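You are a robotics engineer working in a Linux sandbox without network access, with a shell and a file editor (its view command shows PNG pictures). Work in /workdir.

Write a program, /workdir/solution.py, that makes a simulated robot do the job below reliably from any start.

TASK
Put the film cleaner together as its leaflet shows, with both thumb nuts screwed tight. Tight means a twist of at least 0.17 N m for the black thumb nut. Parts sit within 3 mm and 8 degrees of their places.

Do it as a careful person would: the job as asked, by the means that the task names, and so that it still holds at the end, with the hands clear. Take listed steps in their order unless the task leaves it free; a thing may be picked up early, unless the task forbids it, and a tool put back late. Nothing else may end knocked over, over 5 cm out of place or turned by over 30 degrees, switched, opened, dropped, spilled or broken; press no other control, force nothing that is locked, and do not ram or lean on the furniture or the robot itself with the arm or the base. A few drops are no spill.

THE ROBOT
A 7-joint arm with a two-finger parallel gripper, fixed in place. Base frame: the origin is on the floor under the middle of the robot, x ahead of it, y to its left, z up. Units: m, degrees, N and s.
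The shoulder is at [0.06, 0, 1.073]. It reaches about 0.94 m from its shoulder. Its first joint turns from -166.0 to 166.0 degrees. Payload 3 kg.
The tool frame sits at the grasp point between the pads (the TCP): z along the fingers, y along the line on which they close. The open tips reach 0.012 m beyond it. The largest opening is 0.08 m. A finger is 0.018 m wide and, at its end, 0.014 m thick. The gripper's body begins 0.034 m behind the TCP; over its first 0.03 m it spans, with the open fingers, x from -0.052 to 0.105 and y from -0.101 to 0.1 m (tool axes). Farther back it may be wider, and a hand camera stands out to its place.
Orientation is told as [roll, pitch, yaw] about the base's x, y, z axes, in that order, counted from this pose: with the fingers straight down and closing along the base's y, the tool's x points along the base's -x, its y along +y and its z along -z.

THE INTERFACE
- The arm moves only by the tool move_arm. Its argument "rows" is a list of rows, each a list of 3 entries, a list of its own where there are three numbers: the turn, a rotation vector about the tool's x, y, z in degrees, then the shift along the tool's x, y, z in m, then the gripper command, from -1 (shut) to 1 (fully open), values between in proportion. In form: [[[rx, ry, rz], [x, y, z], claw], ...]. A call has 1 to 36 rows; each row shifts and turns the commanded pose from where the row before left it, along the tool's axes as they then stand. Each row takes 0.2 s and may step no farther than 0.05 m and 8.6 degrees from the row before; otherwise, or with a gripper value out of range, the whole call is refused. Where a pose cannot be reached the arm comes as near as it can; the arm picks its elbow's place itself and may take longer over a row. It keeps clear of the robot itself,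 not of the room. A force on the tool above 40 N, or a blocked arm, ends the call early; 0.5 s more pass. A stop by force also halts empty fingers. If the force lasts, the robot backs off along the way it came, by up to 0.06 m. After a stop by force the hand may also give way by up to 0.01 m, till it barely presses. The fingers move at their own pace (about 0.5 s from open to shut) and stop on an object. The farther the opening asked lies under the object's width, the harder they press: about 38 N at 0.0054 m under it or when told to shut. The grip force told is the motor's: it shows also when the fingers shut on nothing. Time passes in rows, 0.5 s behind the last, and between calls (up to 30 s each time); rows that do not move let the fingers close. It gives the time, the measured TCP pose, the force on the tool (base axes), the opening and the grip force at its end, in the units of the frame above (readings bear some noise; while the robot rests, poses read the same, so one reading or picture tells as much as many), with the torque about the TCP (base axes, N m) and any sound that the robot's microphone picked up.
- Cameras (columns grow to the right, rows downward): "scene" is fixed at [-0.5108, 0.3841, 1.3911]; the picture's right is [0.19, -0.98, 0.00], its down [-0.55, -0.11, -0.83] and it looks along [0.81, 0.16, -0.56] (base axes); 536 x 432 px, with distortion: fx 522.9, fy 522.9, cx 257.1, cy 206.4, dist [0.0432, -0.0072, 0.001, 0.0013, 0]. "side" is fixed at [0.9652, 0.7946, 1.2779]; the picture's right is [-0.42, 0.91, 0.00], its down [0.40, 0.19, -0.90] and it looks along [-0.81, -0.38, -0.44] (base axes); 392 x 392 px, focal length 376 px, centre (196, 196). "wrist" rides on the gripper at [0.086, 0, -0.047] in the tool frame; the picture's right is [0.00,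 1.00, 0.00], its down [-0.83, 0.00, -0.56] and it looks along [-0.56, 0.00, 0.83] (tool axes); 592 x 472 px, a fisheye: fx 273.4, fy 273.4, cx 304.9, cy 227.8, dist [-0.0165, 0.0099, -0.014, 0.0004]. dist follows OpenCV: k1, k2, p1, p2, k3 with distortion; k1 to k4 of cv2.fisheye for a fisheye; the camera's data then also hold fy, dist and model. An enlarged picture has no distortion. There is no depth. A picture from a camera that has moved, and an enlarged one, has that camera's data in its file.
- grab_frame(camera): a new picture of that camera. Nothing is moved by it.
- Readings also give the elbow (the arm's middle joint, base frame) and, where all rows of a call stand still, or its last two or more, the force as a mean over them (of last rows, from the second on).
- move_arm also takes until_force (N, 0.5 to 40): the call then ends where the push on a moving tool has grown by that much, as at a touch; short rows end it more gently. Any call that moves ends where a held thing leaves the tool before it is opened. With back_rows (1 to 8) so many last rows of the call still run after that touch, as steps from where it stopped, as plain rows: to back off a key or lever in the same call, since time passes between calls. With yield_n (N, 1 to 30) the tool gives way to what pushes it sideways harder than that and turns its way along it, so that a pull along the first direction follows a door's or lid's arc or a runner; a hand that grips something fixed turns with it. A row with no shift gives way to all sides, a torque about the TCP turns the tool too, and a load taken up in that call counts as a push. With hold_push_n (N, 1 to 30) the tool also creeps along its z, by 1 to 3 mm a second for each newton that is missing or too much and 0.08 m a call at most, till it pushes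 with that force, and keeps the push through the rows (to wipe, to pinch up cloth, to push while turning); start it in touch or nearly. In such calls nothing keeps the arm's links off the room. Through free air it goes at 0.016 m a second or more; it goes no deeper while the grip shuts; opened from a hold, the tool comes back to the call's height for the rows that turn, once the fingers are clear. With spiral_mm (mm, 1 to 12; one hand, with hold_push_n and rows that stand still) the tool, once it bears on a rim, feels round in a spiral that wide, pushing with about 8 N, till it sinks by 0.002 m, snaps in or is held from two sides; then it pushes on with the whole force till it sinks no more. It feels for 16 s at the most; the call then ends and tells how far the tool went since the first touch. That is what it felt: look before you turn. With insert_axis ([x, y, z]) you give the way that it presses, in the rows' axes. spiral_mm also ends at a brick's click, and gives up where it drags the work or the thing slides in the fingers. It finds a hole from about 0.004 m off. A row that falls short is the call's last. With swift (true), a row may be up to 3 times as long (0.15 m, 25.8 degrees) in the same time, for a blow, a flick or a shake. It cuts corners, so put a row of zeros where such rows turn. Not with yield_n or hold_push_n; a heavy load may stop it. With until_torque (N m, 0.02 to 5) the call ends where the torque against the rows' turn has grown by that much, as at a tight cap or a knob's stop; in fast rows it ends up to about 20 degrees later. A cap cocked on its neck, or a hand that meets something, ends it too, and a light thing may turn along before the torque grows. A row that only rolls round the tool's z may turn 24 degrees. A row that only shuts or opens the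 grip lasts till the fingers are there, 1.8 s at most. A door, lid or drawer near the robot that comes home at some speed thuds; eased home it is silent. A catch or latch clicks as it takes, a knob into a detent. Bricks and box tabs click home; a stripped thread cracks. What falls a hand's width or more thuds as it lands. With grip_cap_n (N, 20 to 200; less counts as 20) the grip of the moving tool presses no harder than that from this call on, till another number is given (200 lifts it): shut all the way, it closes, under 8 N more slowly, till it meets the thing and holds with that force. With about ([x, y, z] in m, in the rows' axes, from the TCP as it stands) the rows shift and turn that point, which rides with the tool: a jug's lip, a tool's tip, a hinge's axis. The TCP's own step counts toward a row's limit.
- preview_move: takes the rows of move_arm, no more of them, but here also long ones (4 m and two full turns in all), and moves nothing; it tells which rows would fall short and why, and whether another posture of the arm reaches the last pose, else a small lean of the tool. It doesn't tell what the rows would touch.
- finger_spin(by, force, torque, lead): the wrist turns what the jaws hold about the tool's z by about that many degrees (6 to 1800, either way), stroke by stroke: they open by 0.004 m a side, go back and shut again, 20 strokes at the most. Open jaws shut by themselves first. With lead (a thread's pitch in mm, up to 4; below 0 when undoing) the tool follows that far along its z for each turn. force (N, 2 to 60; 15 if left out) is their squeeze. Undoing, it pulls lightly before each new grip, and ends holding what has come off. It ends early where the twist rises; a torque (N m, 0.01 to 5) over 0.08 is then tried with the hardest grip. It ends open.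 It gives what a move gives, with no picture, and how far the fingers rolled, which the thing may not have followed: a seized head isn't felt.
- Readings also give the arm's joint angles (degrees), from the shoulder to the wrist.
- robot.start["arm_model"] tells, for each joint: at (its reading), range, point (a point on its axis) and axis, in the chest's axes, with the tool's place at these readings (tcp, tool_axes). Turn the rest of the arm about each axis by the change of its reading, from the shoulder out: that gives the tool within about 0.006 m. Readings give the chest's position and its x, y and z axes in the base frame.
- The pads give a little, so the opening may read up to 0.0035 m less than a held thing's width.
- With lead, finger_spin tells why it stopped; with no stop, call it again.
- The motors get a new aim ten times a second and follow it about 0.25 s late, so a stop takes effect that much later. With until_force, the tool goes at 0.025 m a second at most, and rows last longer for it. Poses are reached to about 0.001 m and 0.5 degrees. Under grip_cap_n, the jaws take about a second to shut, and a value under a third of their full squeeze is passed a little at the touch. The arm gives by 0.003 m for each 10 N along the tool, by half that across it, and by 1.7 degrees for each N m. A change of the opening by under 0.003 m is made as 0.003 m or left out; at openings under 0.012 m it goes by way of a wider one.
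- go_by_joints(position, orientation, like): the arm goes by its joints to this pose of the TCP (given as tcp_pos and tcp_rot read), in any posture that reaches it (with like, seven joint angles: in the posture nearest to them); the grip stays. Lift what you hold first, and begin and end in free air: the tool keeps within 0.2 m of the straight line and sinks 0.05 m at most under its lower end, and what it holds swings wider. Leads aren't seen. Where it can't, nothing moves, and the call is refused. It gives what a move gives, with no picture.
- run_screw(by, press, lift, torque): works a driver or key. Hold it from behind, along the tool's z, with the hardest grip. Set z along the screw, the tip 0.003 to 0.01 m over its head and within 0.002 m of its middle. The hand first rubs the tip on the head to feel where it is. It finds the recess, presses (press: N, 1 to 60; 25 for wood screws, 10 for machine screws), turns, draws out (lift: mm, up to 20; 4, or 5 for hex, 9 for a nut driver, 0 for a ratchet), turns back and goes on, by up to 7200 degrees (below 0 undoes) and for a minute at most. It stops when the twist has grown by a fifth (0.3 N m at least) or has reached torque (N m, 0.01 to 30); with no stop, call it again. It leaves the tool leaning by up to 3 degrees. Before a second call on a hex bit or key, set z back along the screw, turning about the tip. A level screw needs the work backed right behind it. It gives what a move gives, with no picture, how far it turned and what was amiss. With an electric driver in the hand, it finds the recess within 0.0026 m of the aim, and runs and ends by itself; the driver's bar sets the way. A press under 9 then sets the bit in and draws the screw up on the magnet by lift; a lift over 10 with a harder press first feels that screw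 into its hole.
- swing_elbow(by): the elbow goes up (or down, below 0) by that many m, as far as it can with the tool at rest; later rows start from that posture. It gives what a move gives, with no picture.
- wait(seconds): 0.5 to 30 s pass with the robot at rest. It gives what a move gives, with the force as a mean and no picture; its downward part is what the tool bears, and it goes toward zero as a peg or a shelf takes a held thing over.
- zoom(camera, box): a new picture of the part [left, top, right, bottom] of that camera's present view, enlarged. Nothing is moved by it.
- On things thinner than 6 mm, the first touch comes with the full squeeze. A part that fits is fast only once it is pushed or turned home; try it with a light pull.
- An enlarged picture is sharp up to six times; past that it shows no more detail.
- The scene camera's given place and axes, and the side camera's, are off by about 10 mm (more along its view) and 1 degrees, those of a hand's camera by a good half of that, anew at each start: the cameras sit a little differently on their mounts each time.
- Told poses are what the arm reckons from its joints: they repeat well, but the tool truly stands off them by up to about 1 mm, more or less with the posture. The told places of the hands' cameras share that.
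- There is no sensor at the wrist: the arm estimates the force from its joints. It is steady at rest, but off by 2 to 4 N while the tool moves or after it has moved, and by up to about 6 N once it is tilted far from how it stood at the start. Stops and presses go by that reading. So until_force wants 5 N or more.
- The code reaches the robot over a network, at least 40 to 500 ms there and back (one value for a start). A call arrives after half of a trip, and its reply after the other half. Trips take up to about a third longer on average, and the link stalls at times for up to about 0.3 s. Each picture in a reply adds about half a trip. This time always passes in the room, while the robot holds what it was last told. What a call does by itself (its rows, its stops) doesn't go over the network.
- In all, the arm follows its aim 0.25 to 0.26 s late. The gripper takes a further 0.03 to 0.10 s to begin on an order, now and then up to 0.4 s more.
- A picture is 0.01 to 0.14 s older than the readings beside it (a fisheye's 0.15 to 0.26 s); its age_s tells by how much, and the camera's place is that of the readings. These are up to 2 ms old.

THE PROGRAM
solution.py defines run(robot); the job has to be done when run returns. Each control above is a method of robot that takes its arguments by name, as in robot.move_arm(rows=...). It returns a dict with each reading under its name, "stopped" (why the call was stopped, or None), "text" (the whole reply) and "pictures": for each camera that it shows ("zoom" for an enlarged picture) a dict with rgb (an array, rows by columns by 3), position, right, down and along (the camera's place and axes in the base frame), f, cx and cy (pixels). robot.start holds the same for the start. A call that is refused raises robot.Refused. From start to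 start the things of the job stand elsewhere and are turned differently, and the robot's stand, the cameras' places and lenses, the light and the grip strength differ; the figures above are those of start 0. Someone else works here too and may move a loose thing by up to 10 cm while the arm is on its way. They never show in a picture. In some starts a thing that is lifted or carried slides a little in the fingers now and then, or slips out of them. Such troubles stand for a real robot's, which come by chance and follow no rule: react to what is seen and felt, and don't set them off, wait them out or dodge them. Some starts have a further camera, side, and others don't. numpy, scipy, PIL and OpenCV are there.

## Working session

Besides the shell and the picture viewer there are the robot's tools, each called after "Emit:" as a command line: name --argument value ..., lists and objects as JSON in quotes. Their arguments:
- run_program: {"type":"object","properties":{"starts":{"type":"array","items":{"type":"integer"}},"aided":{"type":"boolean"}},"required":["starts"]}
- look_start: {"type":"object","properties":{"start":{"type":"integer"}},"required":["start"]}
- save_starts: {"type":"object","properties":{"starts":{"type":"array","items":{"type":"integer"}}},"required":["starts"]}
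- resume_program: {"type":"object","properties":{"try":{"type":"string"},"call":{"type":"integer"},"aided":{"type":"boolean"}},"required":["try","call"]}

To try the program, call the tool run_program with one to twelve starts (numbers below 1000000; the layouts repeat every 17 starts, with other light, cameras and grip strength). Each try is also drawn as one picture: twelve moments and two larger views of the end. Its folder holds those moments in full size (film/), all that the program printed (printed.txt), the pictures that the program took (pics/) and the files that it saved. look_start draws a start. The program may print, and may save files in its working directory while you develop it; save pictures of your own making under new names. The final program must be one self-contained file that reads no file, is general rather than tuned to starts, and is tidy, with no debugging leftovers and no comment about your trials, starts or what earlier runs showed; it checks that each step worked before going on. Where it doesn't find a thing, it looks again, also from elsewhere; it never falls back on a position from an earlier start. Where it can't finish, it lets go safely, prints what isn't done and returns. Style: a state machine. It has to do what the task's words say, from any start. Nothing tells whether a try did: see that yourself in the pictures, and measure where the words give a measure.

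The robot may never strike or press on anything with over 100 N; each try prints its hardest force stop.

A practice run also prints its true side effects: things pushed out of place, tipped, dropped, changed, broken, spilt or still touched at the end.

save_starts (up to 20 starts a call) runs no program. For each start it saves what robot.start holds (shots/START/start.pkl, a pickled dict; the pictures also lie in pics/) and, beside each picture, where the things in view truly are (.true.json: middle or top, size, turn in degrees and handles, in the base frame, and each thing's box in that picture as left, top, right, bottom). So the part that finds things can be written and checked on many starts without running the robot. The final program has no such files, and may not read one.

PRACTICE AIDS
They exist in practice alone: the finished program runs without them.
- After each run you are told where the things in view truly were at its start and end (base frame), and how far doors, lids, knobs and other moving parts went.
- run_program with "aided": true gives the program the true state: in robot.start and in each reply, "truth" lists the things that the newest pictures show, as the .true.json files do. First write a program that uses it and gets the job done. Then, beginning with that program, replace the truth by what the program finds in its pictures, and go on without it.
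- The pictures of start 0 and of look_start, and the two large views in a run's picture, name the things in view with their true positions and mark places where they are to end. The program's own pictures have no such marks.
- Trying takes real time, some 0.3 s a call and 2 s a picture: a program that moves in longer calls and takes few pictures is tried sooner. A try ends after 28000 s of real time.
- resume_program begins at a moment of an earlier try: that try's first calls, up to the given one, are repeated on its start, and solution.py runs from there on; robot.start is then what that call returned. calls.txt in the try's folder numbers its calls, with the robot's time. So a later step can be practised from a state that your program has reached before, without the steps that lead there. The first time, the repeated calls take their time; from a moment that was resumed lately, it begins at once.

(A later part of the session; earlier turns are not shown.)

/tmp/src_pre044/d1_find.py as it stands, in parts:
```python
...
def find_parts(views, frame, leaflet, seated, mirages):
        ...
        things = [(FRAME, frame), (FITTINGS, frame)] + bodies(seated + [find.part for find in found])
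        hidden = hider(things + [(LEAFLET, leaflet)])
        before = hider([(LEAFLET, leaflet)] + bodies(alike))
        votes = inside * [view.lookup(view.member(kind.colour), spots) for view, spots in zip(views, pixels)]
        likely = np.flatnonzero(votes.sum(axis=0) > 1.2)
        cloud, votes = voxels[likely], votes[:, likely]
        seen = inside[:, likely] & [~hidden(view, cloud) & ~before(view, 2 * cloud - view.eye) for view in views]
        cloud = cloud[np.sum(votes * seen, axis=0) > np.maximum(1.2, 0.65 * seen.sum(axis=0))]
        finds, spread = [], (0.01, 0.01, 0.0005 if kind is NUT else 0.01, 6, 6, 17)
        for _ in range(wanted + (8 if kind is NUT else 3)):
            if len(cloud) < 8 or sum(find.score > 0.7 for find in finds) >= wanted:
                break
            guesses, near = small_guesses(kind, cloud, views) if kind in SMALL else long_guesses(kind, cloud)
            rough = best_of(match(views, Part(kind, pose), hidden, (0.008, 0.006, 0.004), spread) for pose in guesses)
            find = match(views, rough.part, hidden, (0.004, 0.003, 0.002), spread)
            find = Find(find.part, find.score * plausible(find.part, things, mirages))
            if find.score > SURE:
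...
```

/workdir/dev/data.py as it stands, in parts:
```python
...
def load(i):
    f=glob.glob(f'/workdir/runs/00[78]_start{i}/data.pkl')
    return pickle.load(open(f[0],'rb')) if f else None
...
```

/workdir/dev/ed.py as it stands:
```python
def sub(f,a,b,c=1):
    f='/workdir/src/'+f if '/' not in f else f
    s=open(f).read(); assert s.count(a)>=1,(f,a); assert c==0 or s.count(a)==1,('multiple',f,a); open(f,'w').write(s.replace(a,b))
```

```bash
cd /workdir && cat dev/t_nuts_show.py; ls -la /tmp/*.pkl | tail; grep -n "t_nuts" ~/.bash_history 2>/dev/null | tail -3; ls runs | cut -c1-3 | sort | uniq -c | tail -15; cat dev/data.py | head -20
```

```text
import pickle,sys,numpy as np
O=sum((pickle.load(open(f,'rb')) for f in sys.argv[1:]),[]); ts=[]; ms=[]; miss=[]; zs=[]
for o in O:
    B=lambda p:((o['F'][:3,:3].T@(p-o['F'][:3,3]))*1000).round().astype(int)
    for t in o['T']:
        c=[(s,p) for p,s in o['cands'] if np.linalg.norm((p-t)[:2])<.012]; sc=max([s for s,p in c],default=0); ts.append(sc)
        if c: zs.append(max(c,key=lambda x:x[0])[1][2]-t[2])
        if not any(np.linalg.norm((p-t)[:2])<.012 for p in o['found']): miss.append(f"{o['d']}:{o['n']}{B(t)}{sc:.2f}")
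    if len(o['T'])==o['want']: ms.append(max([s for p,s in o['cands'] if np.linalg.norm((o['T']-p)[:,:2],axis=1).min()>.02],default=0))
print(len(O),'surveys',len(ts),'nuts; true pct 1,5,10,25,50',np.percentile(ts,[1,5,10,25,50]).round(2),'mirage pct 50,90,99',np.percentile(ms,[50,90,99]).round(2),'dz',np.percentile(zs,[0,1,50,99,100]).round(4))
print(len(miss),'missed',' '.join(miss[:14]))
-rw-r--r-- 1 agent agent 42202 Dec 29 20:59 /tmp/n0a.pkl
-rw-r--r-- 1 agent agent 76804 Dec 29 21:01 /tmp/n0b.pkl
-rw-r--r-- 1 agent agent 40551 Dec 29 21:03 /tmp/n1a.pkl
-rw-r--r-- 1 agent agent 66419 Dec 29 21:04 /tmp/n1b.pkl
-rw-r--r-- 1 agent agent 40775 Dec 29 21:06 /tmp/n2a.pkl
-rw-r--r-- 1 agent agent 72728 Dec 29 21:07 /tmp/n2b.pkl
-rw-r--r-- 1 agent agent 14080 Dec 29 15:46 /tmp/seat0.pkl
-rw-r--r-- 1 agent agent 11296 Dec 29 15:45 /tmp/seat1.pkl
     11 027
      1 029
      1 030
      1 031
      1 032
      1 033
     11 034
      1 035
      1 036
     11 037
      1 038
     11 039
     11 040
      1 042
     11 043
import pickle,glob,sys,time
for _f in sorted(glob.glob('/workdir/src/*.py')): exec(compile(open(_f).read(),_f,'exec'))
np.set_printoptions(precision=4,suppress=True,linewidth=170)
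def load(i):
    f=glob.glob(f'/workdir/runs/00[78]_start{i}/data.pkl')
    return pickle.load(open(f[0],'rb')) if f else None
def campose(p):
    T=np.eye(4); T[:3]=np.c_[p['right'],p['down'],p['along'],p['position']]; T[:3,:3]=Rotation.from_matrix(T[:3,:3]).as_matrix(); return T
def toolpose(r):
    T=shift(*r['tcp_pos']); T[:3,:3]=Rotation.from_euler('xyz',r['tcp_rot'],degrees=True).as_matrix(); return T@FINGERS_DOWN
def draw(v,items,sc=1,hidden=None):
    im=cv2.resize(np.clip(v.rgb,0,255).astype(np.uint8)[...,::-1],None,fx=sc,fy=sc,interpolation=cv2.INTER_CUBIC).copy()
    for shape,pose in items:
        t=Trace(v,shape,inverse(v.pose)@pose,hidden)
        for p,r in zip(t.pixels,t.rim):
            q=np.round((p+.5)*sc-.5).astype(int); cv2.rectangle(im,tuple(map(int,q)),tuple(map(int,q+(sc>1))),(0,255,0) if r else (255,0,255),-1)
    return im
def mont(ims,n,f='/workdir/pics/a.png',sc=1):
    h=max(i.shape[0] for i in ims); w=max(i.shape[1] for i in ims); W=np.zeros((h*((len(ims)+n-1)//n),w*n,3),np.uint8)
    for j,i in enumerate(ims): W[j//n*h:j//n*h+i.shape[0],j%n*w:j%n*w+i.shape[1]]=i
```

```bash
cd /workdir && export OMP_NUM_THREADS=1 && python3 - <<'EOF'
import pickle
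for f in ('/tmp/n2a.pkl','/tmp/n2b.pkl'):
    print(sorted({o['d'][:3] for o in pickle.load(open(f,'rb'))}), len(pickle.load(open(f,'rb'))))
EOF
cat >> dev/t_nuts_show.py <<'EOF'
es=[np.linalg.norm(p-t)*1000 for o in O for t in o['T'] for p in o['found'] if np.linalg.norm((p-t)[:2])<.012]
print('err pct 50,75,90,99',np.percentile(es,[50,75,90,99]).round(1))
EOF
python3 dev/t_nuts_show.py /tmp/n0a.pkl /tmp/n0b.pkl | cut -c1-200; python3 dev/t_nuts_show.py /tmp/n1a.pkl /tmp/n1b.pkl| cut -c1-200; python3 dev/t_nuts_show.py /tmp/n2a.pkl /tmp/n2b.pkl| cut -c1-200
```

```text
['034', '037'] 81
['039', '043'] 120
201 surveys 293 nuts; true pct 1,5,10,25,50 [0.   0.31 0.43 0.65 0.83] mirage pct 50,90,99 [0.   0.42 0.53] dz [-0.0111 -0.0098  0.0002  0.0047  0.0113]
28 missed 037_start117:362[298 -10   7]0.30 037_start209:29[303 289   8]0.33 037_start209:341[303 289   8]0.38 037_start209:412[303 289   8]0.39 039_start306:595[117 -17  12]0.40 039_start306:641[117 
err pct 50,75,90,99 [1.4 2.  3.9 8.8]
201 surveys 293 nuts; true pct 1,5,10,25,50 [0.37 0.43 0.48 0.74 0.83] mirage pct 50,90,99 [0.   0.25 0.41] dz [-0.0125 -0.0114  0.0002  0.0036  0.0095]
6 missed 039_start309:29[123  56   7]0.30 039_start309:332[123  56   7]0.00 039_start309:433[123  57   7]0.40 039_start314:505[-42 -80   7]0.00 043_start411:32[123  56   7]0.39 043_start411:359[123  5
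err pct 50,75,90,99 [1.4 2.1 3.7 8.3]
201 surveys 293 nuts; true pct 1,5,10,25,50 [0.34 0.39 0.45 0.69 0.82] mirage pct 50,90,99 [0.   0.18 0.36] dz [-0.0031 -0.0031  0.001   0.007   0.0115]
0 missed 
err pct 50,75,90,99 [1.9 2.7 6.6 8.5]
```

```bash
cd /workdir && export OMP_NUM_THREADS=1 && cp src/d1_find.py /tmp/d1_keep.py && cat > /tmp/e.py <<'EOF'
exec(open('dev/ed.py').read())
sub('src/d1_find.py','''(0.01, 0.01, 0.0005 if kind is NUT else 0.01, 6, 6, 17)''','''(0.01, 0.01, 0.0015 if kind is NUT else 0.01, 6, 6, 17)''')
EOF
python3 /tmp/e.py && (python3 dev/t_nuts.py /tmp/n3a.pkl '034*' '037*' & python3 dev/t_nuts.py /tmp/n3b.pkl '039*' '043*'; wait); python3 dev/t_nuts_show.py /tmp/n3a.pkl /tmp/n3b.pkl| cut -c1-300
```

```text
201 surveys 293 nuts; true pct 1,5,10,25,50 [0.37 0.41 0.46 0.73 0.83] mirage pct 50,90,99 [0.   0.17 0.36] dz [-0.0043 -0.0039  0.0006  0.0064  0.007 ]
0 missed 
err pct 50,75,90,99 [1.6 2.5 6.  7.6]
```

```bash
cd /workdir && export OMP_NUM_THREADS=1 && sed -i 's/0.0015 if kind is NUT else 0.01, 6, 6, 17/0.003 if kind is NUT else 0.01, 6, 6, 17/' src/d1_find.py && (python3 dev/t_nuts.py /tmp/n4a.pkl '034*' '037*' & python3 dev/t_nuts.py /tmp/n4b.pkl '039*' '043*'; wait); python3 dev/t_nuts_show.py /tmp/n4a.pkl /tmp/n4b.pkl| cut -c1-300
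```

```text
201 surveys 293 nuts; true pct 1,5,10,25,50 [0.39 0.44 0.51 0.75 0.83] mirage pct 50,90,99 [0.   0.18 0.37] dz [-0.0058 -0.0052  0.0004  0.0035  0.0094]
1 missed 039_start314:505[-42 -80   7]0.00
err pct 50,75,90,99 [1.4 2.  3.5 7.4]
```

```bash
cd /workdir && export OMP_NUM_THREADS=1 && sed -i 's/0.003 if kind is NUT else 0.01, 6, 6, 17/0.002 if kind is NUT else 0.01, 6, 6, 17/' src/d1_find.py && (python3 dev/t_nuts.py /tmp/n5a.pkl '034*' '037*' & python3 dev/t_nuts.py /tmp/n5b.pkl '039*' '043*'; wait); python3 dev/t_nuts_show.py /tmp/n5a.pkl /tmp/n5b.pkl| cut -c1-300
```

```text
201 surveys 293 nuts; true pct 1,5,10,25,50 [0.37 0.42 0.46 0.74 0.83] mirage pct 50,90,99 [0.   0.17 0.36] dz [-0.005  -0.0045  0.0006  0.0056  0.0113]
1 missed 039_start314:505[-42 -80   7]0.00
err pct 50,75,90,99 [1.5 2.4 5.  7.3]
```

```bash
cd /workdir && sed -i 's/0.002 if kind is NUT else 0.01, 6, 6, 17/0.0015 if kind is NUT else 0.01, 6, 6, 17/' src/d1_find.py && grep -n "if kind is NUT else 0.01" src/d1_find.py && python3 dev/lint.py && cp dev/wrapper.py solution.py && cat solution.py && cat dev/l.sh
```

```text
184:        finds, spread = [], (0.01, 0.01, 0.0015 if kind is NUT else 0.01, 6, 6, 17)
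once: ['free_arm', 'grip', 'recover', 'survey', 'set_down', 'give_up', 'approach', 'check_seat', 'find_frame', 'final_check', 'start_thread', 'plan', 'examine', 'spin_down']
outline {'_eye'}
attrs set()
blank []
exec(open('/workdir/dev/hook.py').read())
#!/bin/bash
# compact log: l.sh RUNDIR [pattern]
sed -e 's/the force on the tool changed by as much as was asked.*tool got/TOUCH/; s/; the commanded pose is now the measured one//; s/np.float64//g; s/{.by.*lead.: 1.0}//; s/the twist at the wrist rose to the torque asked for/TWIST/; s/ None//g; s/  */ /g' $1/log.txt | grep -v '\] [A-Z_]* [0-9]$' | grep -E "${2:-.}" | cut -c1-${3:-170}
```

Emit:
run_program --starts '[509,510,511,512,513,514,515,516,517,518,519]' --aided true

```text
start 509: the program ran to its end; ended at 1039 s after 427 calls; force stops 0; side effects: none; picture: runs/044_start509/film.png
truly, at the start (base frame, m): white adhesive roll middle [0.31, 0.501, 0.762], turned 0.0 degrees; blue tacky roll middle [0.464, 0.435, 0.751], turned 56.0 degrees; blue tacky roll middle [0.126, 0.615, 0.759], turned 161.0 degrees; white adhesive roll middle [0.31, 0.597, 0.762], turned 0.0 degrees; red pressure block middle [0.21, 0.352, 0.752], turned 79.0 degrees; red pressure block middle [0.489, 0.63, 0.752], turned 1.0 degrees; yellow bridge middle [0.052, 0.652, 0.744], turned 153.0 degrees; black thumb nut middle [0.238, 0.662, 0.747], turned 19.0 degrees; black thumb nut middle [0.471, 0.33, 0.747], turned -24.0 degrees
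truly, at the end (base frame, m): white adhesive roll middle [0.101, 0.51, 0.77], turned -180.0 degrees; blue tacky roll middle [0.1, 0.51, 0.794], turned 180.0 degrees; blue tacky roll middle [0.1, 0.51, 0.816], turned -180.0 degrees; white adhesive roll middle [0.1, 0.51, 0.84], turned 0.0 degrees; red pressure block middle [0.162, 0.509, 0.856], turned -180.0 degrees; red pressure block middle [0.038, 0.511, 0.856], turned -180.0 degrees; yellow bridge middle [0.099, 0.51, 0.873], turned 180.0 degrees; black thumb nut middle [0.012, 0.51, 0.885], turned 84.0 degrees; black thumb nut middle [0.188, 0.51, 0.885], turned 71.0 degrees; green driver card middle [-0.122, 0.555, 0.766], turned 0.0 degrees; blue pattern card middle [-0.122, 0.589, 0.766], turned 0.0 degrees; green driver card middle [-0.122, 0.521, 0.766], turned 0.0 degrees; green driver card middle [-0.122, 0.623, 0.766], turned 0.0 degrees; green driver card middle [-0.122, 0.657, 0.766], turned 0.0 degrees; purple blade fuse middle [-0.135, 0.466, 0.755], turned 0.0 degrees; purple blade fuse middle [-0.135, 0.432, 0.755], turned 0.0 degrees
The film cleaner is put together, and both thumb nuts are tight.

start 510: the program ran to its end; ended at 1297 s after 514 calls; force stops 0; side effects: none; picture: runs/044_start510/film.png
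truly, at the start (base frame, m): white adhesive roll middle [0.416, 0.41, 0.753], turned 164.0 degrees; blue tacky roll middle [0.206, 0.491, 0.751], turned 61.0 degrees; blue tacky roll middle [0.046, 0.614, 0.751], turned -174.0 degrees; white adhesive roll middle [0.263, 0.729, 0.753], turned 165.0 degrees; red pressure block middle [0.132, 0.715, 0.752], turned -130.0 degrees; red pressure block middle [0.411, 0.763, 0.752], turned -79.0 degrees; yellow bridge middle [0.104, 0.648, 0.744], turned 8.0 degrees; black thumb nut middle [0.242, 0.405, 0.747], turned -66.0 degrees; black thumb nut middle [0.367, 0.694, 0.747], turned 90.0 degrees
truly, at the end (base frame, m): white adhesive roll middle [0.101, 0.56, 0.77], turned 0.0 degrees; blue tacky roll middle [0.1, 0.56, 0.794], turned 180.0 degrees; blue tacky roll middle [0.1, 0.56, 0.816], turned 180.0 degrees; white adhesive roll middle [0.1, 0.56, 0.84], turned -180.0 degrees; red pressure block middle [0.039, 0.559, 0.856], turned 0.0 degrees; red pressure block middle [0.163, 0.559, 0.856], turned 0.0 degrees; yellow bridge middle [0.1, 0.56, 0.873], turned -180.0 degrees; black thumb nut middle [0.188, 0.56, 0.885], turned 161.0 degrees; black thumb nut middle [0.012, 0.56, 0.885], turned 125.0 degrees; blue pattern card middle [-0.122, 0.639, 0.766], turned 0.0 degrees; green driver card middle [-0.122, 0.605, 0.766], turned 0.0 degrees; green driver card middle [-0.122, 0.571, 0.766], turned 0.0 degrees; green driver card middle [-0.122, 0.673, 0.766], turned 0.0 degrees; green driver card middle [-0.122, 0.707, 0.766], turned 0.0 degrees; purple blade fuse middle [-0.135, 0.516, 0.755], turned 0.0 degrees; purple blade fuse middle [-0.135, 0.482, 0.755], turned 0.0 degrees
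grip: the arm stopped: stopped in row 7: the held thing left the tool; the commanded pose is now the measured one
The film cleaner is put together, and both thumb nuts are tight.

start 511: the program ran to its end; ended at 1243 s after 478 calls; force stops 0; side effects: none; picture: runs/044_start511/film.png
truly, at the start (base frame, m): white adhesive roll middle [0.51, 0.451, 0.762], turned 0.0 degrees; blue tacky roll middle [0.569, 0.294, 0.751], turned 1.0 degrees; blue tacky roll middle [0.231, 0.546, 0.751], turned -37.0 degrees; white adhesive roll middle [0.398, 0.594, 0.753], turned -134.0 degrees; red pressure block middle [0.422, 0.504, 0.752], turned -171.0 degrees; red pressure block middle [0.651, 0.594, 0.752], turned 108.0 degrees; yellow bridge middle [0.234, 0.582, 0.744], turned 145.0 degrees; black thumb nut middle [0.513, 0.604, 0.747], turned -78.0 degrees; black thumb nut middle [0.414, 0.362, 0.747], turned 135.0 degrees; green driver card middle [0.078, 0.471, 0.766], turned 0.0 degrees; green driver card middle [0.078, 0.505, 0.766], turned 0.0 degrees; blue pattern card middle [0.078, 0.539, 0.766], turned 0.0 degrees; green driver card middle [0.078, 0.573, 0.766], turned 0.0 degrees; purple blade fuse middle [0.065, 0.416, 0.755], turned 0.0 degrees; purple blade fuse middle [0.065, 0.382, 0.755], turned 0.0 degrees; green driver card middle [0.078, 0.607, 0.766], turned 0.0 degrees
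truly, at the end (base frame, m): white adhesive roll middle [0.299, 0.46, 0.84], turned 0.0 degrees; blue tacky roll middle [0.301, 0.46, 0.794], turned 0.0 degrees; blue tacky roll middle [0.3, 0.46, 0.816], turned 0.0 degrees; white adhesive roll middle [0.3, 0.46, 0.77], turned -180.0 degrees; red pressure block middle [0.362, 0.461, 0.856], turned -180.0 degrees; red pressure block middle [0.238, 0.461, 0.856], turned 0.0 degrees; yellow bridge middle [0.299, 0.461, 0.873], turned 180.0 degrees; black thumb nut middle [0.212, 0.46, 0.885], turned -35.0 degrees; black thumb nut middle [0.388, 0.46, 0.885], turned 157.0 degrees; green driver card middle [0.078, 0.471, 0.766], turned 0.0 degrees; green driver card middle [0.078, 0.505, 0.766], turned 0.0 degrees; purple blade fuse middle [0.065, 0.382, 0.755], turned 0.0 degrees; purple blade fuse middle [0.065, 0.416, 0.755], turned 0.0 degrees; purple blade fuse middle [0.065, 0.348, 0.755], turned 0.0 degrees; blue pattern card middle [0.078, 0.539, 0.766], turned 0.0 degrees; purple blade fuse middle [0.065, 0.314, 0.755], turned 0.0 degrees
approach: the white roll is not where it was
The film cleaner is put together, and both thumb nuts are tight.

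start 512: the program ran to its end; ended at 1109 s after 434 calls; force stops 0; side effects: none; picture: runs/044_start512/film.png
truly, at the start (base frame, m): white adhesive roll middle [0.118, -0.555, 0.756], turned 144.0 degrees; blue tacky roll middle [0.223, -0.773, 0.751], turned 50.0 degrees; blue tacky roll middle [0.357, -0.583, 0.752], turned -38.0 degrees; white adhesive roll middle [0.422, -0.525, 0.761], turned -58.0 degrees; red pressure block middle [0.307, -0.691, 0.752], turned -16.0 degrees; red pressure block middle [0.041, -0.668, 0.752], turned 67.0 degrees; yellow bridge middle [0.424, -0.498, 0.744], turned -109.0 degrees; black thumb nut middle [-0.001, -0.596, 0.747], turned -33.0 degrees; black thumb nut middle [0.108, -0.447, 0.747], turned -47.0 degrees
truly, at the end (base frame, m): white adhesive roll middle [0.326, -0.467, 0.77], turned -135.0 degrees; blue tacky roll middle [0.325, -0.467, 0.794], turned -135.0 degrees; blue tacky roll middle [0.325, -0.467, 0.816], turned 45.0 degrees; white adhesive roll middle [0.326, -0.467, 0.84], turned -135.0 degrees; red pressure block middle [0.368, -0.423, 0.856], turned 45.0 degrees; red pressure block middle [0.282, -0.509, 0.856], turned 45.0 degrees; yellow bridge middle [0.325, -0.467, 0.873], turned -135.0 degrees; black thumb nut middle [0.388, -0.404, 0.885], turned 68.0 degrees; black thumb nut middle [0.263, -0.529, 0.885], turned -115.0 degrees; green driver card middle [0.49, -0.317, 0.766], turned -135.0 degrees; green driver card middle [0.514, -0.341, 0.766], turned -135.0 degrees; blue pattern card middle [0.538, -0.365, 0.766], turned -135.0 degrees; green driver card middle [0.562, -0.389, 0.766], turned -135.0 degrees; purple blade fuse middle [0.46, -0.269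, 0.755], turned -135.0 degrees; purple blade fuse middle [0.436, -0.245, 0.755], turned -135.0 degrees; green driver card middle [0.586, -0.413, 0.766], turned -135.0 degrees
approach: the thumb nut is not where it was
The film cleaner is put together, and both thumb nuts are tight.

start 513: the program ran to its end; ended at 1257 s after 531 calls; force stops 0; side effects: none; picture: runs/044_start513/film.png
truly, at the start (base frame, m): white adhesive roll middle [0.121, 0.556, 0.753], turned -168.0 degrees; blue tacky roll middle [0.515, 0.412, 0.751], turned 38.0 degrees; blue tacky roll middle [0.221, 0.627, 0.751], turned 177.0 degrees; white adhesive roll middle [0.109, 0.445, 0.763], turned 91.0 degrees; red pressure block middle [0.477, 0.58, 0.752], turned 175.0 degrees; red pressure block middle [0.363, 0.351, 0.752], turned 174.0 degrees; yellow bridge middle [0.067, 0.575, 0.744], turned -158.0 degrees; black thumb nut middle [0.382, 0.587, 0.747], turned 167.0 degrees; black thumb nut middle [0.222, 0.516, 0.747], turned 164.0 degrees; green driver card middle [-0.122, 0.471, 0.766], turned 0.0 degrees; green driver card middle [-0.122, 0.505, 0.766], turned 0.0 degrees; blue pattern card middle [-0.122, 0.539, 0.766], turned 0.0 degrees; green driver card middle [-0.122, 0.573, 0.766], turned 0.0 degrees; purple blade fuse middle [-0.135, 0.416, 0.755], turned 0.0 degrees; purple blade fuse middle [-0.135, 0.382, 0.755], turned 0.0 degrees; green driver card middle [-0.122, 0.607, 0.766], turned 0.0 degrees
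truly, at the end (base frame, m): white adhesive roll middle [0.1, 0.46, 0.84], turned 0.0 degrees; blue tacky roll middle [0.101, 0.46, 0.794], turned 0.0 degrees; blue tacky roll middle [0.101, 0.46, 0.816], turned -180.0 degrees; white adhesive roll middle [0.098, 0.46, 0.77], turned -180.0 degrees; red pressure block middle [0.161, 0.459, 0.856], turned 0.0 degrees; red pressure block middle [0.038, 0.459, 0.856], turned 0.0 degrees; yellow bridge middle [0.1, 0.461, 0.873], turned 180.0 degrees; black thumb nut middle [0.012, 0.46, 0.885], turned -171.0 degrees; black thumb nut middle [0.188, 0.46, 0.885], turned -114.0 degrees; green driver card middle [-0.122, 0.505, 0.766], turned 0.0 degrees; blue pattern card middle [-0.122, 0.539, 0.766], turned 0.0 degrees; green driver card middle [-0.122, 0.471, 0.766], turned 0.0 degrees; green driver card middle [-0.122, 0.573, 0.766], turned 0.0 degrees; green driver card middle [-0.122, 0.607, 0.766], turned 0.0 degrees; purple blade fuse middle [-0.135, 0.416, 0.755], turned 0.0 degrees; purple blade fuse middle [-0.135, 0.382, 0.755], turned 0.0 degrees
approach: the white roll is not where it was
The film cleaner is put together, and both thumb nuts are tight.

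start 514: the program ran to its end; ended at 1457 s after 628 calls; force stops 0; side effects: none; picture: runs/044_start514/film.png
truly, at the start (base frame, m): white adhesive roll middle [0.407, 0.624, 0.753], turned -15.0 degrees; blue tacky roll middle [0.43, 0.339, 0.753], turned -119.0 degrees; blue tacky roll middle [0.189, 0.533, 0.759], turned -8.0 degrees; white adhesive roll middle [0.41, 0.547, 0.762], turned 0.0 degrees; red pressure block middle [0.547, 0.723, 0.752], turned -126.0 degrees; red pressure block middle [0.539, 0.636, 0.752], turned 76.0 degrees; yellow bridge middle [0.171, 0.542, 0.744], turned 9.0 degrees; black thumb nut middle [0.572, 0.551, 0.747], turned 101.0 degrees; black thumb nut middle [0.526, 0.437, 0.747], turned 61.0 degrees; film cleaner leaflet middle [0.264, 0.771, 0.873], turned 0.0 degrees; green driver card middle [-0.022, 0.471, 0.766], turned 0.0 degrees; green driver card middle [-0.022, 0.505, 0.766], turned 0.0 degrees; blue pattern card middle [-0.022, 0.539, 0.766], turned 0.0 degrees
truly, at the end (base frame, m): white adhesive roll middle [0.2, 0.46, 0.84], turned -180.0 degrees; blue tacky roll middle [0.199, 0.46, 0.816], turned 180.0 degrees; blue tacky roll middle [0.199, 0.46, 0.794], turned -180.0 degrees; white adhesive roll middle [0.199, 0.46, 0.77], turned 0.0 degrees; red pressure block middle [0.262, 0.46, 0.856], turned 0.0 degrees; red pressure block middle [0.138, 0.459, 0.856], turned -180.0 degrees; yellow bridge middle [0.2, 0.46, 0.873], turned 0.0 degrees; black thumb nut middle [0.288, 0.46, 0.885], turned 163.0 degrees; black thumb nut middle [0.112, 0.46, 0.885], turned 110.0 degrees; green driver card middle [-0.022, 0.471, 0.766], turned 0.0 degrees; purple blade fuse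 middle [-0.035, 0.382, 0.755], turned 0.0 degrees; purple blade fuse middle [-0.035, 0.348, 0.755], turned 0.0 degrees; purple blade fuse middle [-0.035, 0.416, 0.755], turned 0.0 degrees; green driver card middle [-0.022, 0.505, 0.766], turned 0.0 degrees; purple blade fuse middle [-0.035, 0.314, 0.755], turned 0.0 degrees; blue pattern card middle [-0.022, 0.539, 0.766], turned 0.0 degrees
approach: the pressure block is not where it was
The film cleaner is put together, and both thumb nuts are tight.

start 515: the program ran to its end; ended at 1190 s after 542 calls; force stops 0; side effects: none; picture: runs/044_start515/film.png
truly, at the start (base frame, m): white adhesive roll middle [0.397, 0.383, 0.762], turned -45.0 degrees; blue tacky roll middle [0.247, 0.421, 0.756], turned -133.0 degrees; blue tacky roll middle [0.273, 0.567, 0.761], turned 14.0 degrees; white adhesive roll middle [0.313, 0.331, 0.753], turned 120.0 degrees; red pressure block middle [0.422, 0.161, 0.752], turned 101.0 degrees; red pressure block middle [0.477, 0.267, 0.752], turned 64.0 degrees; yellow bridge middle [0.333, 0.618, 0.744], turned -55.0 degrees; black thumb nut middle [0.354, 0.179, 0.747], turned 77.0 degrees; black thumb nut middle [0.673, 0.529, 0.747], turned 108.0 degrees; purple blade fuse middle [-0.015, 0.6, 0.755], turned -45.0 degrees
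truly, at the end (base frame, m): white adhesive roll middle [0.254, 0.537, 0.77], turned -45.0 degrees; blue tacky roll middle [0.255, 0.537, 0.816], turned -45.0 degrees; blue tacky roll middle [0.255, 0.537, 0.794], turned -45.0 degrees; white adhesive roll middle [0.255, 0.537, 0.84], turned 135.0 degrees; red pressure block middle [0.299, 0.494, 0.856], turned 135.0 degrees; red pressure block middle [0.211, 0.581, 0.856], turned 136.0 degrees; yellow bridge middle [0.255, 0.537, 0.873], turned -45.0 degrees; black thumb nut middle [0.192, 0.6, 0.885], turned 150.0 degrees; black thumb nut middle [0.317, 0.475, 0.885], turned 29.0 degrees; green driver card middle [0.105, 0.702, 0.766], turned -45.0 degrees; purple blade fuse middle [0.033, 0.648, 0.755], turned -45.0 degrees; purple blade fuse middle [0.057, 0.672, 0.755], turned -45.0 degrees; purple blade fuse middle [0.009, 0.624, 0.755], turned -45.0 degrees; green driver card middle [0.129, 0.726, 0.766], turned -45.0 degrees; purple blade fuse middle [-0.015, 0.6, 0.755], turned -45.0 degrees; blue pattern card middle [0.153, 0.75, 0.766], turned -45.0 degrees
approach: the blue roll is not where it was
The film cleaner is put together, and both thumb nuts are tight.

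start 516: the program ran to its end; ended at 1182 s after 505 calls; force stops 0; side effects: none; picture: runs/044_start516/film.png
truly, at the start (base frame, m): white adhesive roll middle [0.487, 0.72, 0.753], turned -75.0 degrees; blue tacky roll middle [0.328, 0.502, 0.751], turned -20.0 degrees; blue tacky roll middle [0.107, 0.647, 0.761], turned -148.0 degrees; white adhesive roll middle [0.31, 0.697, 0.762], turned 0.0 degrees; red pressure block middle [0.274, 0.754, 0.752], turned -134.0 degrees; red pressure block middle [0.427, 0.501, 0.752], turned 176.0 degrees; yellow bridge middle [0.051, 0.747, 0.744], turned 175.0 degrees; black thumb nut middle [0.484, 0.58, 0.747], turned -160.0 degrees; black thumb nut middle [0.14, 0.452, 0.747], turned 33.0 degrees
truly, at the end (base frame, m): white adhesive roll middle [0.1, 0.61, 0.84], turned 0.0 degrees; blue tacky roll middle [0.101, 0.61, 0.794], turned 0.0 degrees; blue tacky roll middle [0.1, 0.61, 0.816], turned 0.0 degrees; white adhesive roll middle [0.101, 0.61, 0.77], turned 180.0 degrees; red pressure block middle [0.038, 0.611, 0.856], turned 0.0 degrees; red pressure block middle [0.162, 0.611, 0.856], turned 0.0 degrees; yellow bridge middle [0.1, 0.61, 0.873], turned -180.0 degrees; black thumb nut middle [0.012, 0.61, 0.885], turned -33.0 degrees; black thumb nut middle [0.188, 0.61, 0.885], turned 136.0 degrees; film cleaner leaflet middle [0.18, 0.919, 0.873], turned 0.0 degrees; green driver card middle [-0.122, 0.723, 0.766], turned 0.0 degrees; green driver card middle [-0.122, 0.757, 0.766], turned 0.0 degrees; blue pattern card middle [-0.122, 0.689, 0.766], turned 0.0 degrees; green driver card middle [-0.122, 0.655, 0.766], turned 0.0 degrees; green driver card middle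 [-0.122, 0.621, 0.766], turned 0.0 degrees; purple blade fuse middle [-0.135, 0.566, 0.755], turned 0.0 degrees
calibrate: the pictures of the frame do not agree
examine: the pressure block is not where it was
The film cleaner is put together, and both thumb nuts are tight.

start 517: the program ran to its end; ended at 1021 s after 421 calls; force stops 0; side effects: none; picture: runs/044_start517/film.png
truly, at the start (base frame, m): white adhesive roll middle [0.336, 0.31, 0.753], turned 21.0 degrees; blue tacky roll middle [0.439, 0.69, 0.751], turned 7.0 degrees; blue tacky roll middle [0.43, 0.631, 0.751], turned 4.0 degrees; white adhesive roll middle [0.023, 0.614, 0.753], turned -75.0 degrees; red pressure block middle [0.13, 0.657, 0.752], turned 39.0 degrees; red pressure block middle [0.423, 0.393, 0.752], turned 168.0 degrees; yellow bridge middle [0.269, 0.459, 0.744], turned 85.0 degrees; black thumb nut middle [0.487, 0.448, 0.747], turned -36.0 degrees; black thumb nut middle [0.341, 0.425, 0.747], turned 178.0 degrees; film cleaner leaflet middle [0.23, 0.819, 0.873], turned 0.0 degrees; green driver card middle [-0.072, 0.521, 0.766], turned 0.0 degrees; green driver card middle [-0.072, 0.555, 0.766], turned 0.0 degrees
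truly, at the end (base frame, m): white adhesive roll middle [0.15, 0.51, 0.77], turned 0.0 degrees; blue tacky roll middle [0.149, 0.51, 0.816], turned 0.0 degrees; blue tacky roll middle [0.15, 0.51, 0.794], turned 0.0 degrees; white adhesive roll middle [0.15, 0.51, 0.84], turned 0.0 degrees; red pressure block middle [0.088, 0.511, 0.856], turned -180.0 degrees; red pressure block middle [0.212, 0.509, 0.856], turned -180.0 degrees; yellow bridge middle [0.15, 0.51, 0.873], turned 180.0 degrees; black thumb nut middle [0.062, 0.51, 0.885], turned 59.0 degrees; black thumb nut middle [0.238, 0.51, 0.885], turned 168.0 degrees; green driver card middle [-0.072, 0.521, 0.766], turned 0.0 degrees; purple blade fuse middle [-0.085, 0.432, 0.755], turned 0.0 degrees; purple blade fuse middle [-0.085, 0.398, 0.755], turned 0.0 degrees; purple blade fuse middle [-0.085, 0.466, 0.755], turned 0.0 degrees; purple blade fuse middle [-0.085, 0.364, 0.755], turned 0.0 degrees; green driver card middle [-0.072, 0.555, 0.766], turned 0.0 degrees; blue pattern card middle [-0.072, 0.589, 0.766], turned 0.0 degrees
The film cleaner is put together, and both thumb nuts are tight.

start 518: the program ran to its end; ended at 1179 s after 480 calls; force stops 0; side effects: none; picture: runs/044_start518/film.png
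truly, at the start (base frame, m): white adhesive roll middle [0.644, 0.064, 0.762], turned -45.0 degrees; blue tacky roll middle [0.541, -0.025, 0.751], turned -27.0 degrees; blue tacky roll middle [0.526, 0.355, 0.759], turned 26.0 degrees; white adhesive roll middle [0.716, 0.192, 0.755], turned 89.0 degrees; red pressure block middle [0.593, 0.01, 0.752], turned 90.0 degrees; red pressure block middle [0.654, -0.148, 0.752], turned -20.0 degrees; yellow bridge middle [0.56, 0.33, 0.744], turned -53.0 degrees; black thumb nut middle [0.713, -0.023, 0.747], turned 107.0 degrees; black thumb nut middle [0.918, 0.107, 0.747], turned -16.0 degrees
truly, at the end (base frame, m): white adhesive roll middle [0.502, 0.219, 0.77], turned -45.0 degrees; blue tacky roll middle [0.503, 0.219, 0.794], turned 135.0 degrees; blue tacky roll middle [0.503, 0.218, 0.816], turned -45.0 degrees; white adhesive roll middle [0.502, 0.219, 0.84], turned 135.0 degrees; red pressure block middle [0.458, 0.262, 0.856], turned 135.0 degrees; red pressure block middle [0.547, 0.175, 0.856], turned -45.0 degrees; yellow bridge middle [0.502, 0.219, 0.873], turned 135.0 degrees; black thumb nut middle [0.44, 0.281, 0.885], turned 132.0 degrees; black thumb nut middle [0.564, 0.157, 0.885], turned 81.0 degrees; green driver card middle [0.353, 0.384, 0.766], turned -45.0 degrees; purple blade fuse middle [0.281, 0.33, 0.755], turned -45.0 degrees; purple blade fuse middle [0.257, 0.306, 0.755], turned -45.0 degrees; purple blade fuse middle [0.305, 0.354, 0.755], turned -45.0 degrees; purple blade fuse middle [0.233, 0.282, 0.755], turned -45.0 degrees; green driver card middle [0.377, 0.408, 0.766], turned -45.0 degrees; blue pattern card middle [0.401, 0.432, 0.766], turned -45.0 degrees
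approach: the blue roll is not where it was
The film cleaner is put together, and both thumb nuts are tight.

start 519: the program ran to its end; ended at 1028 s after 434 calls; force stops 0; side effects: none; picture: runs/044_start519/film.png
truly, at the start (base frame, m): white adhesive roll middle [0.335, 0.422, 0.763], turned 49.0 degrees; blue tacky roll middle [0.362, 0.33, 0.751], turned 53.0 degrees; blue tacky roll middle [0.584, 0.433, 0.751], turned -60.0 degrees; white adhesive roll middle [0.624, 0.205, 0.753], turned 38.0 degrees; red pressure block middle [0.674, 0.321, 0.752], turned -79.0 degrees; red pressure block middle [0.475, 0.572, 0.752], turned 176.0 degrees; yellow bridge middle [0.339, 0.597, 0.744], turned 1.0 degrees; black thumb nut middle [0.47, 0.085, 0.747], turned -166.0 degrees; black thumb nut middle [0.354, 0.226, 0.747], turned 159.0 degrees; green driver card middle [0.176, 0.631, 0.766], turned -45.0 degrees; purple blade fuse middle [0.104, 0.578, 0.755], turned -45.0 degrees; purple blade fuse middle [0.08, 0.554, 0.755], turned -45.0 degrees; purple blade fuse middle [0.128, 0.602, 0.755], turned -45.0 degrees; purple blade fuse middle [0.056, 0.53, 0.755], turned -45.0 degrees; green driver card middle [0.2, 0.655, 0.766], turned -45.0 degrees; blue pattern card middle [0.224, 0.679, 0.766], turned -45.0 degrees
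truly, at the end (base frame, m): white adhesive roll middle [0.326, 0.467, 0.77], turned 135.0 degrees; blue tacky roll middle [0.325, 0.466, 0.794], turned 135.0 degrees; blue tacky roll middle [0.326, 0.466, 0.816], turned -45.0 degrees; white adhesive roll middle [0.325, 0.466, 0.84], turned 135.0 degrees; red pressure block middle [0.282, 0.511, 0.856], turned -45.0 degrees; red pressure block middle [0.37, 0.424, 0.856], turned 135.0 degrees; yellow bridge middle [0.326, 0.467, 0.873], turned -45.0 degrees; black thumb nut middle [0.263, 0.529, 0.885], turned 7.0 degrees; black thumb nut middle [0.388, 0.404, 0.885], turned -150.0 degrees; blue pattern card middle [0.224, 0.679, 0.766], turned -45.0 degrees; green driver card middle [0.2, 0.655, 0.766], turned -45.0 degrees; green driver card middle [0.248, 0.703, 0.766], turned -45.0 degrees; green driver card middle [0.176, 0.631, 0.766], turned -45.0 degrees; green driver card middle [0.272, 0.727, 0.766], turned -45.0 degrees; purple blade fuse middle [0.128, 0.602, 0.755], turned -45.0 degrees; purple blade fuse middle [0.104, 0.578, 0.755], turned -45.0 degrees
approach: the white roll is not where it was
The film cleaner is put together, and both thumb nuts are tight.
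```

```bash
cd /workdir && cp -r src /tmp/src_044; for s in 509 510 511 512 513 514 515 516 517 518 519; do echo "== $s"; grep -E "seat (white|blue|red|yellow|black)|borne" runs/044_start$s/log.txt | sed -e 's/  */ /g' | cut -c1-110 | awk '{printf "%s\n",$0}' | grep -E "borne|seat" | sed -e 's/\[ *[0-9]* *[0-9]*\] //' | awk '/borne/{printf "borne %s; ",$2; next}{printf "%s; ", $0}' | sed -e 's/ERR[^;]*//g; s/seat //g; s/askew //g'; echo; done
```

```text
== 509
white 0.94 off [ 1.3 -0.6 -0.4] 0.1 ; blue 0.94 off [ 0.6 -0.0 -0.4] 0.2 ; blue 0.95 off [ 0.2 -0.5 -1.0] 0.3 ; white 0.95 off [-0.3 0.4 -0.8] 0.0 ; red 0.92 off [ 0.4 0.6 -0.7] 2.2 ; red 0.78 off [ 0.6 -1.8 -0.2] 0.7 ; yellow 1.00 off [-0.5 0.3 -0.0] 0.3 ; borne 0.32; black 0.98 off [-0.1 -0.3 -0.2] 0.2 ; borne 0.34; black 1.00 off [-0.1 0.1 -0.2] 0.1 ; 
== 510
white 0.89 off [ 1.3 0.0 -0.3] 0.1 ; blue 0.94 off [ 0.4 0.7 -0.5] 0.1 ; blue 0.94 off [ 0.4 -0.4 -1.2] 0.1 ; white 0.96 off [-0.3 0.2 -0.9] 0.1 ; red 0.88 off [ 0.5 -1.0 -0.6] 0.5 ; red 0.92 off [ 0.9 -0.6 -0.3] 2.0 ; yellow 1.00 off [-0.5 0.2 0.0] 0.2 ; borne 0.35; black 0.98 off [-0.0 -0.1 -0.4] 0.4 ; borne 0.33; black 1.00 off [-0.1 0.1 -0.1] 0.1 ; 
== 511
white 0.93 off [ 0.3 -0.5 -0.3] 0.0 ; blue 0.91 off [ 0.7 -0.5 -1.5] 0.2 ; blue 0.96 off [ 0.1 -0.7 -1.0] 0.1 ; white 0.96 off [-0.6 0.5 -0.8] 0.0 ; red 0.90 off [-0.3 0.6 -0.2] 1.3 ; red 0.83 off [ 0.8 0.5 -0.1] 0.3 ; yellow 1.00 off [-0.7 0.7 -0.2] 0.5 ; borne 0.30; black 0.98 off [ 0.0 0.2 -0.5] 0.3 ; borne 0.30; black 1.00 off [-0.5 0.2 -0.6] 0.2 ; 
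== 512
white 0.95 off [-0.2 0.1 -0.3] 0.2 ; blue 0.94 off [ 0.1 -0.6 -0.5] 0.1 ; blue 0.95 off [ 0.4 -0.4 -0.9] 0.1 ; white 0.97 off [ 0.2 0.4 -0.9] 0.1 ; red 0.87 off [ 0.7 -1.0 -0.3] 3.1 ; red 0.86 off [-0.4 -1.2 -0.4] 3.0 ; yellow 1.00 off [0.7 0.5 0.1] 0.5 ; borne 0.32; black 0.99 off [-0.2 -0.1 -0.7] 0.3 ; borne 0.33; black 0.99 off [-0.0 -0.0 -0.0] 0.1 ; 
== 513
white 0.93 off [-1.3 -0.4 -0.3] 0.1 ; blue 0.93 off [1.0 0.3 0.0] 0.1 ; blue 0.93 off [ 0.7 0.4 -1.1] 0.2 ; white 0.98 off [ 0.5 -0.0 -0.9] 0.1 ; red 0.97 off [ 0.5 -0.7 -0.4] 3.4 ; red 0.77 off [-0.6 -1.8 -0.2] 0.4 ; yellow 1.00 off [-0.0 0.8 0.2] 0.5 ; borne 0.31; black 0.99 off [-0.1 -0.1 -0.2] 0.3 ; borne 0.32; black 0.99 off [-0.0 0.1 -0.1] 0.0 ; 
== 514
white 0.91 off [-0.7 -0.5 -0.5] 0.1 ; blue 0.91 off [-0.8 -0.2 -0.6] 0.1 ; blue 0.93 off [-0.9 0.1 -1.1] 0.2 ; white 0.95 off [-0.2 0.5 -0.9] 0.2 ; red 0.90 off [ 0.6 -0.8 -0.4] 2.0 ; red 0.82 off [ 0.8 -0.7 -0.7] 1.0 ; yellow 1.00 off [ 0.5 0.4 -0.1] 0.2 ; borne 0.32; black 0.98 off [-0.0 0.3 0.3] 0.5 ; borne 0.31; black 1.00 off [ 0.1 0.1 -0.2] 0.6 ; 
== 515
white 0.93 off [ 0.0 -0.7 -0.2] 0.1 ; blue 0.93 off [ 0.6 -0.0 -0.5] 0.1 ; blue 0.96 off [ 0.4 -0.1 -0.9] 0.3 ; white 0.95 off [ 0.3 0.3 -0.8] 0.1 ; red 0.87 off [ 0.4 0.6 -0.5] 3.2 ; red 0.81 off [ 0.4 1.2 -0.4] 2.8 ; yellow 1.00 off [ 0.7 -0.4 0.2] 0.6 ; borne 0.32; black 0.99 off [-0.2 0.1 0.1] 0.1 ; borne 0.30; black 0.99 off [ 0.1 -0.0 0.0] 0.2 ; 
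== 516
white 0.95 off [ 1.3 -0.3 -0.2] 0.2 ; blue 0.93 off [ 0.6 0.6 -0.4] 0.2 ; blue 0.94 off [ 0.3 -0.4 -1.1] 0.2 ; white 0.94 off [ 0.2 -0.5 -0.9] 0.2 ; red 0.87 off [ 0.2 1.2 -0.7] 3.2 ; red 0.87 off [-0.1 1.2 -0.1] 3.7 ; yellow 0.99 off [ 0.2 -0.1 0.2] 0.6 ; borne 0.30; black 0.83 off [-0.1 0.4 -0.7] 0.9 ; borne 0.33; black 1.00 off [-0.0 -0.0 0.1] 0.3 ; 
== 517
white 0.92 off [-0.0 -0.4 -0.2] 0.2 ; blue 0.93 off [-0.1 0.1 -0.2] 0.3 ; blue 0.94 off [-0.4 0.2 -1.2] 0.2 ; white 0.95 off [-0.2 0.4 -0.9] 0.1 ; red 0.88 off [-0.4 0.6 -0.2] 0.8 ; red 0.86 off [-0.0 -0.9 -0.8] 3.1 ; yellow 0.99 off [-0.4 -0.0 0.2] 0.6 ; borne 0.33; black 0.98 off [ 0.0 -0.1 -0.5] 0.7 ; borne 0.31; black 0.98 off [-0.2 -0.0 -0.1] 0.1 ; 
== 518
white 0.95 off [ 0.2 -0.6 -0.1] 0.1 ; blue 0.91 off [ 0.8 -0.2 -0.6] 0.3 ; blue 0.95 off [ 1.2 0.1 -0.9] 0.2 ; white 0.97 off [-0.3 -0.4 -0.9] 0.0 ; red 0.89 off [ 0.3 -0.8 -0.2] 3.6 ; red 0.88 off [ 0.6 0.3 -0.4] 1.7 ; yellow 1.00 off [-0.3 0.4 0.1] 0.3 ; borne 0.33; black 0.99 off [-0.2 -0.0 -0.3] 0.5 ; borne 0.36; black 1.00 off [ 0.0 0.1 -0.0] 0.1 ; 
== 519
white 0.88 off [ 0.4 0.6 -0.3] 0.2 ; blue 0.89 off [ 0.6 0.1 -0.2] 0.2 ; blue 0.95 off [ 1.2 0.3 -0.8] 0.1 ; white 0.94 off [ 0.1 -0.3 -0.9] 0.2 ; red 0.81 off [0.5 0.8 0.0] 2.4 ; red 0.86 off [-0.4 1.2 -0.3] 3.2 ; yellow 0.94 off [ 0.1 0.1 -0.4] 0.3 ; borne 0.33; black 0.95 off [ 0.0 0.1 -0.7] 0.3 ; borne 0.34; black 0.96 off [-0.0 -0.2 -0.1] 0.1 ; 
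```

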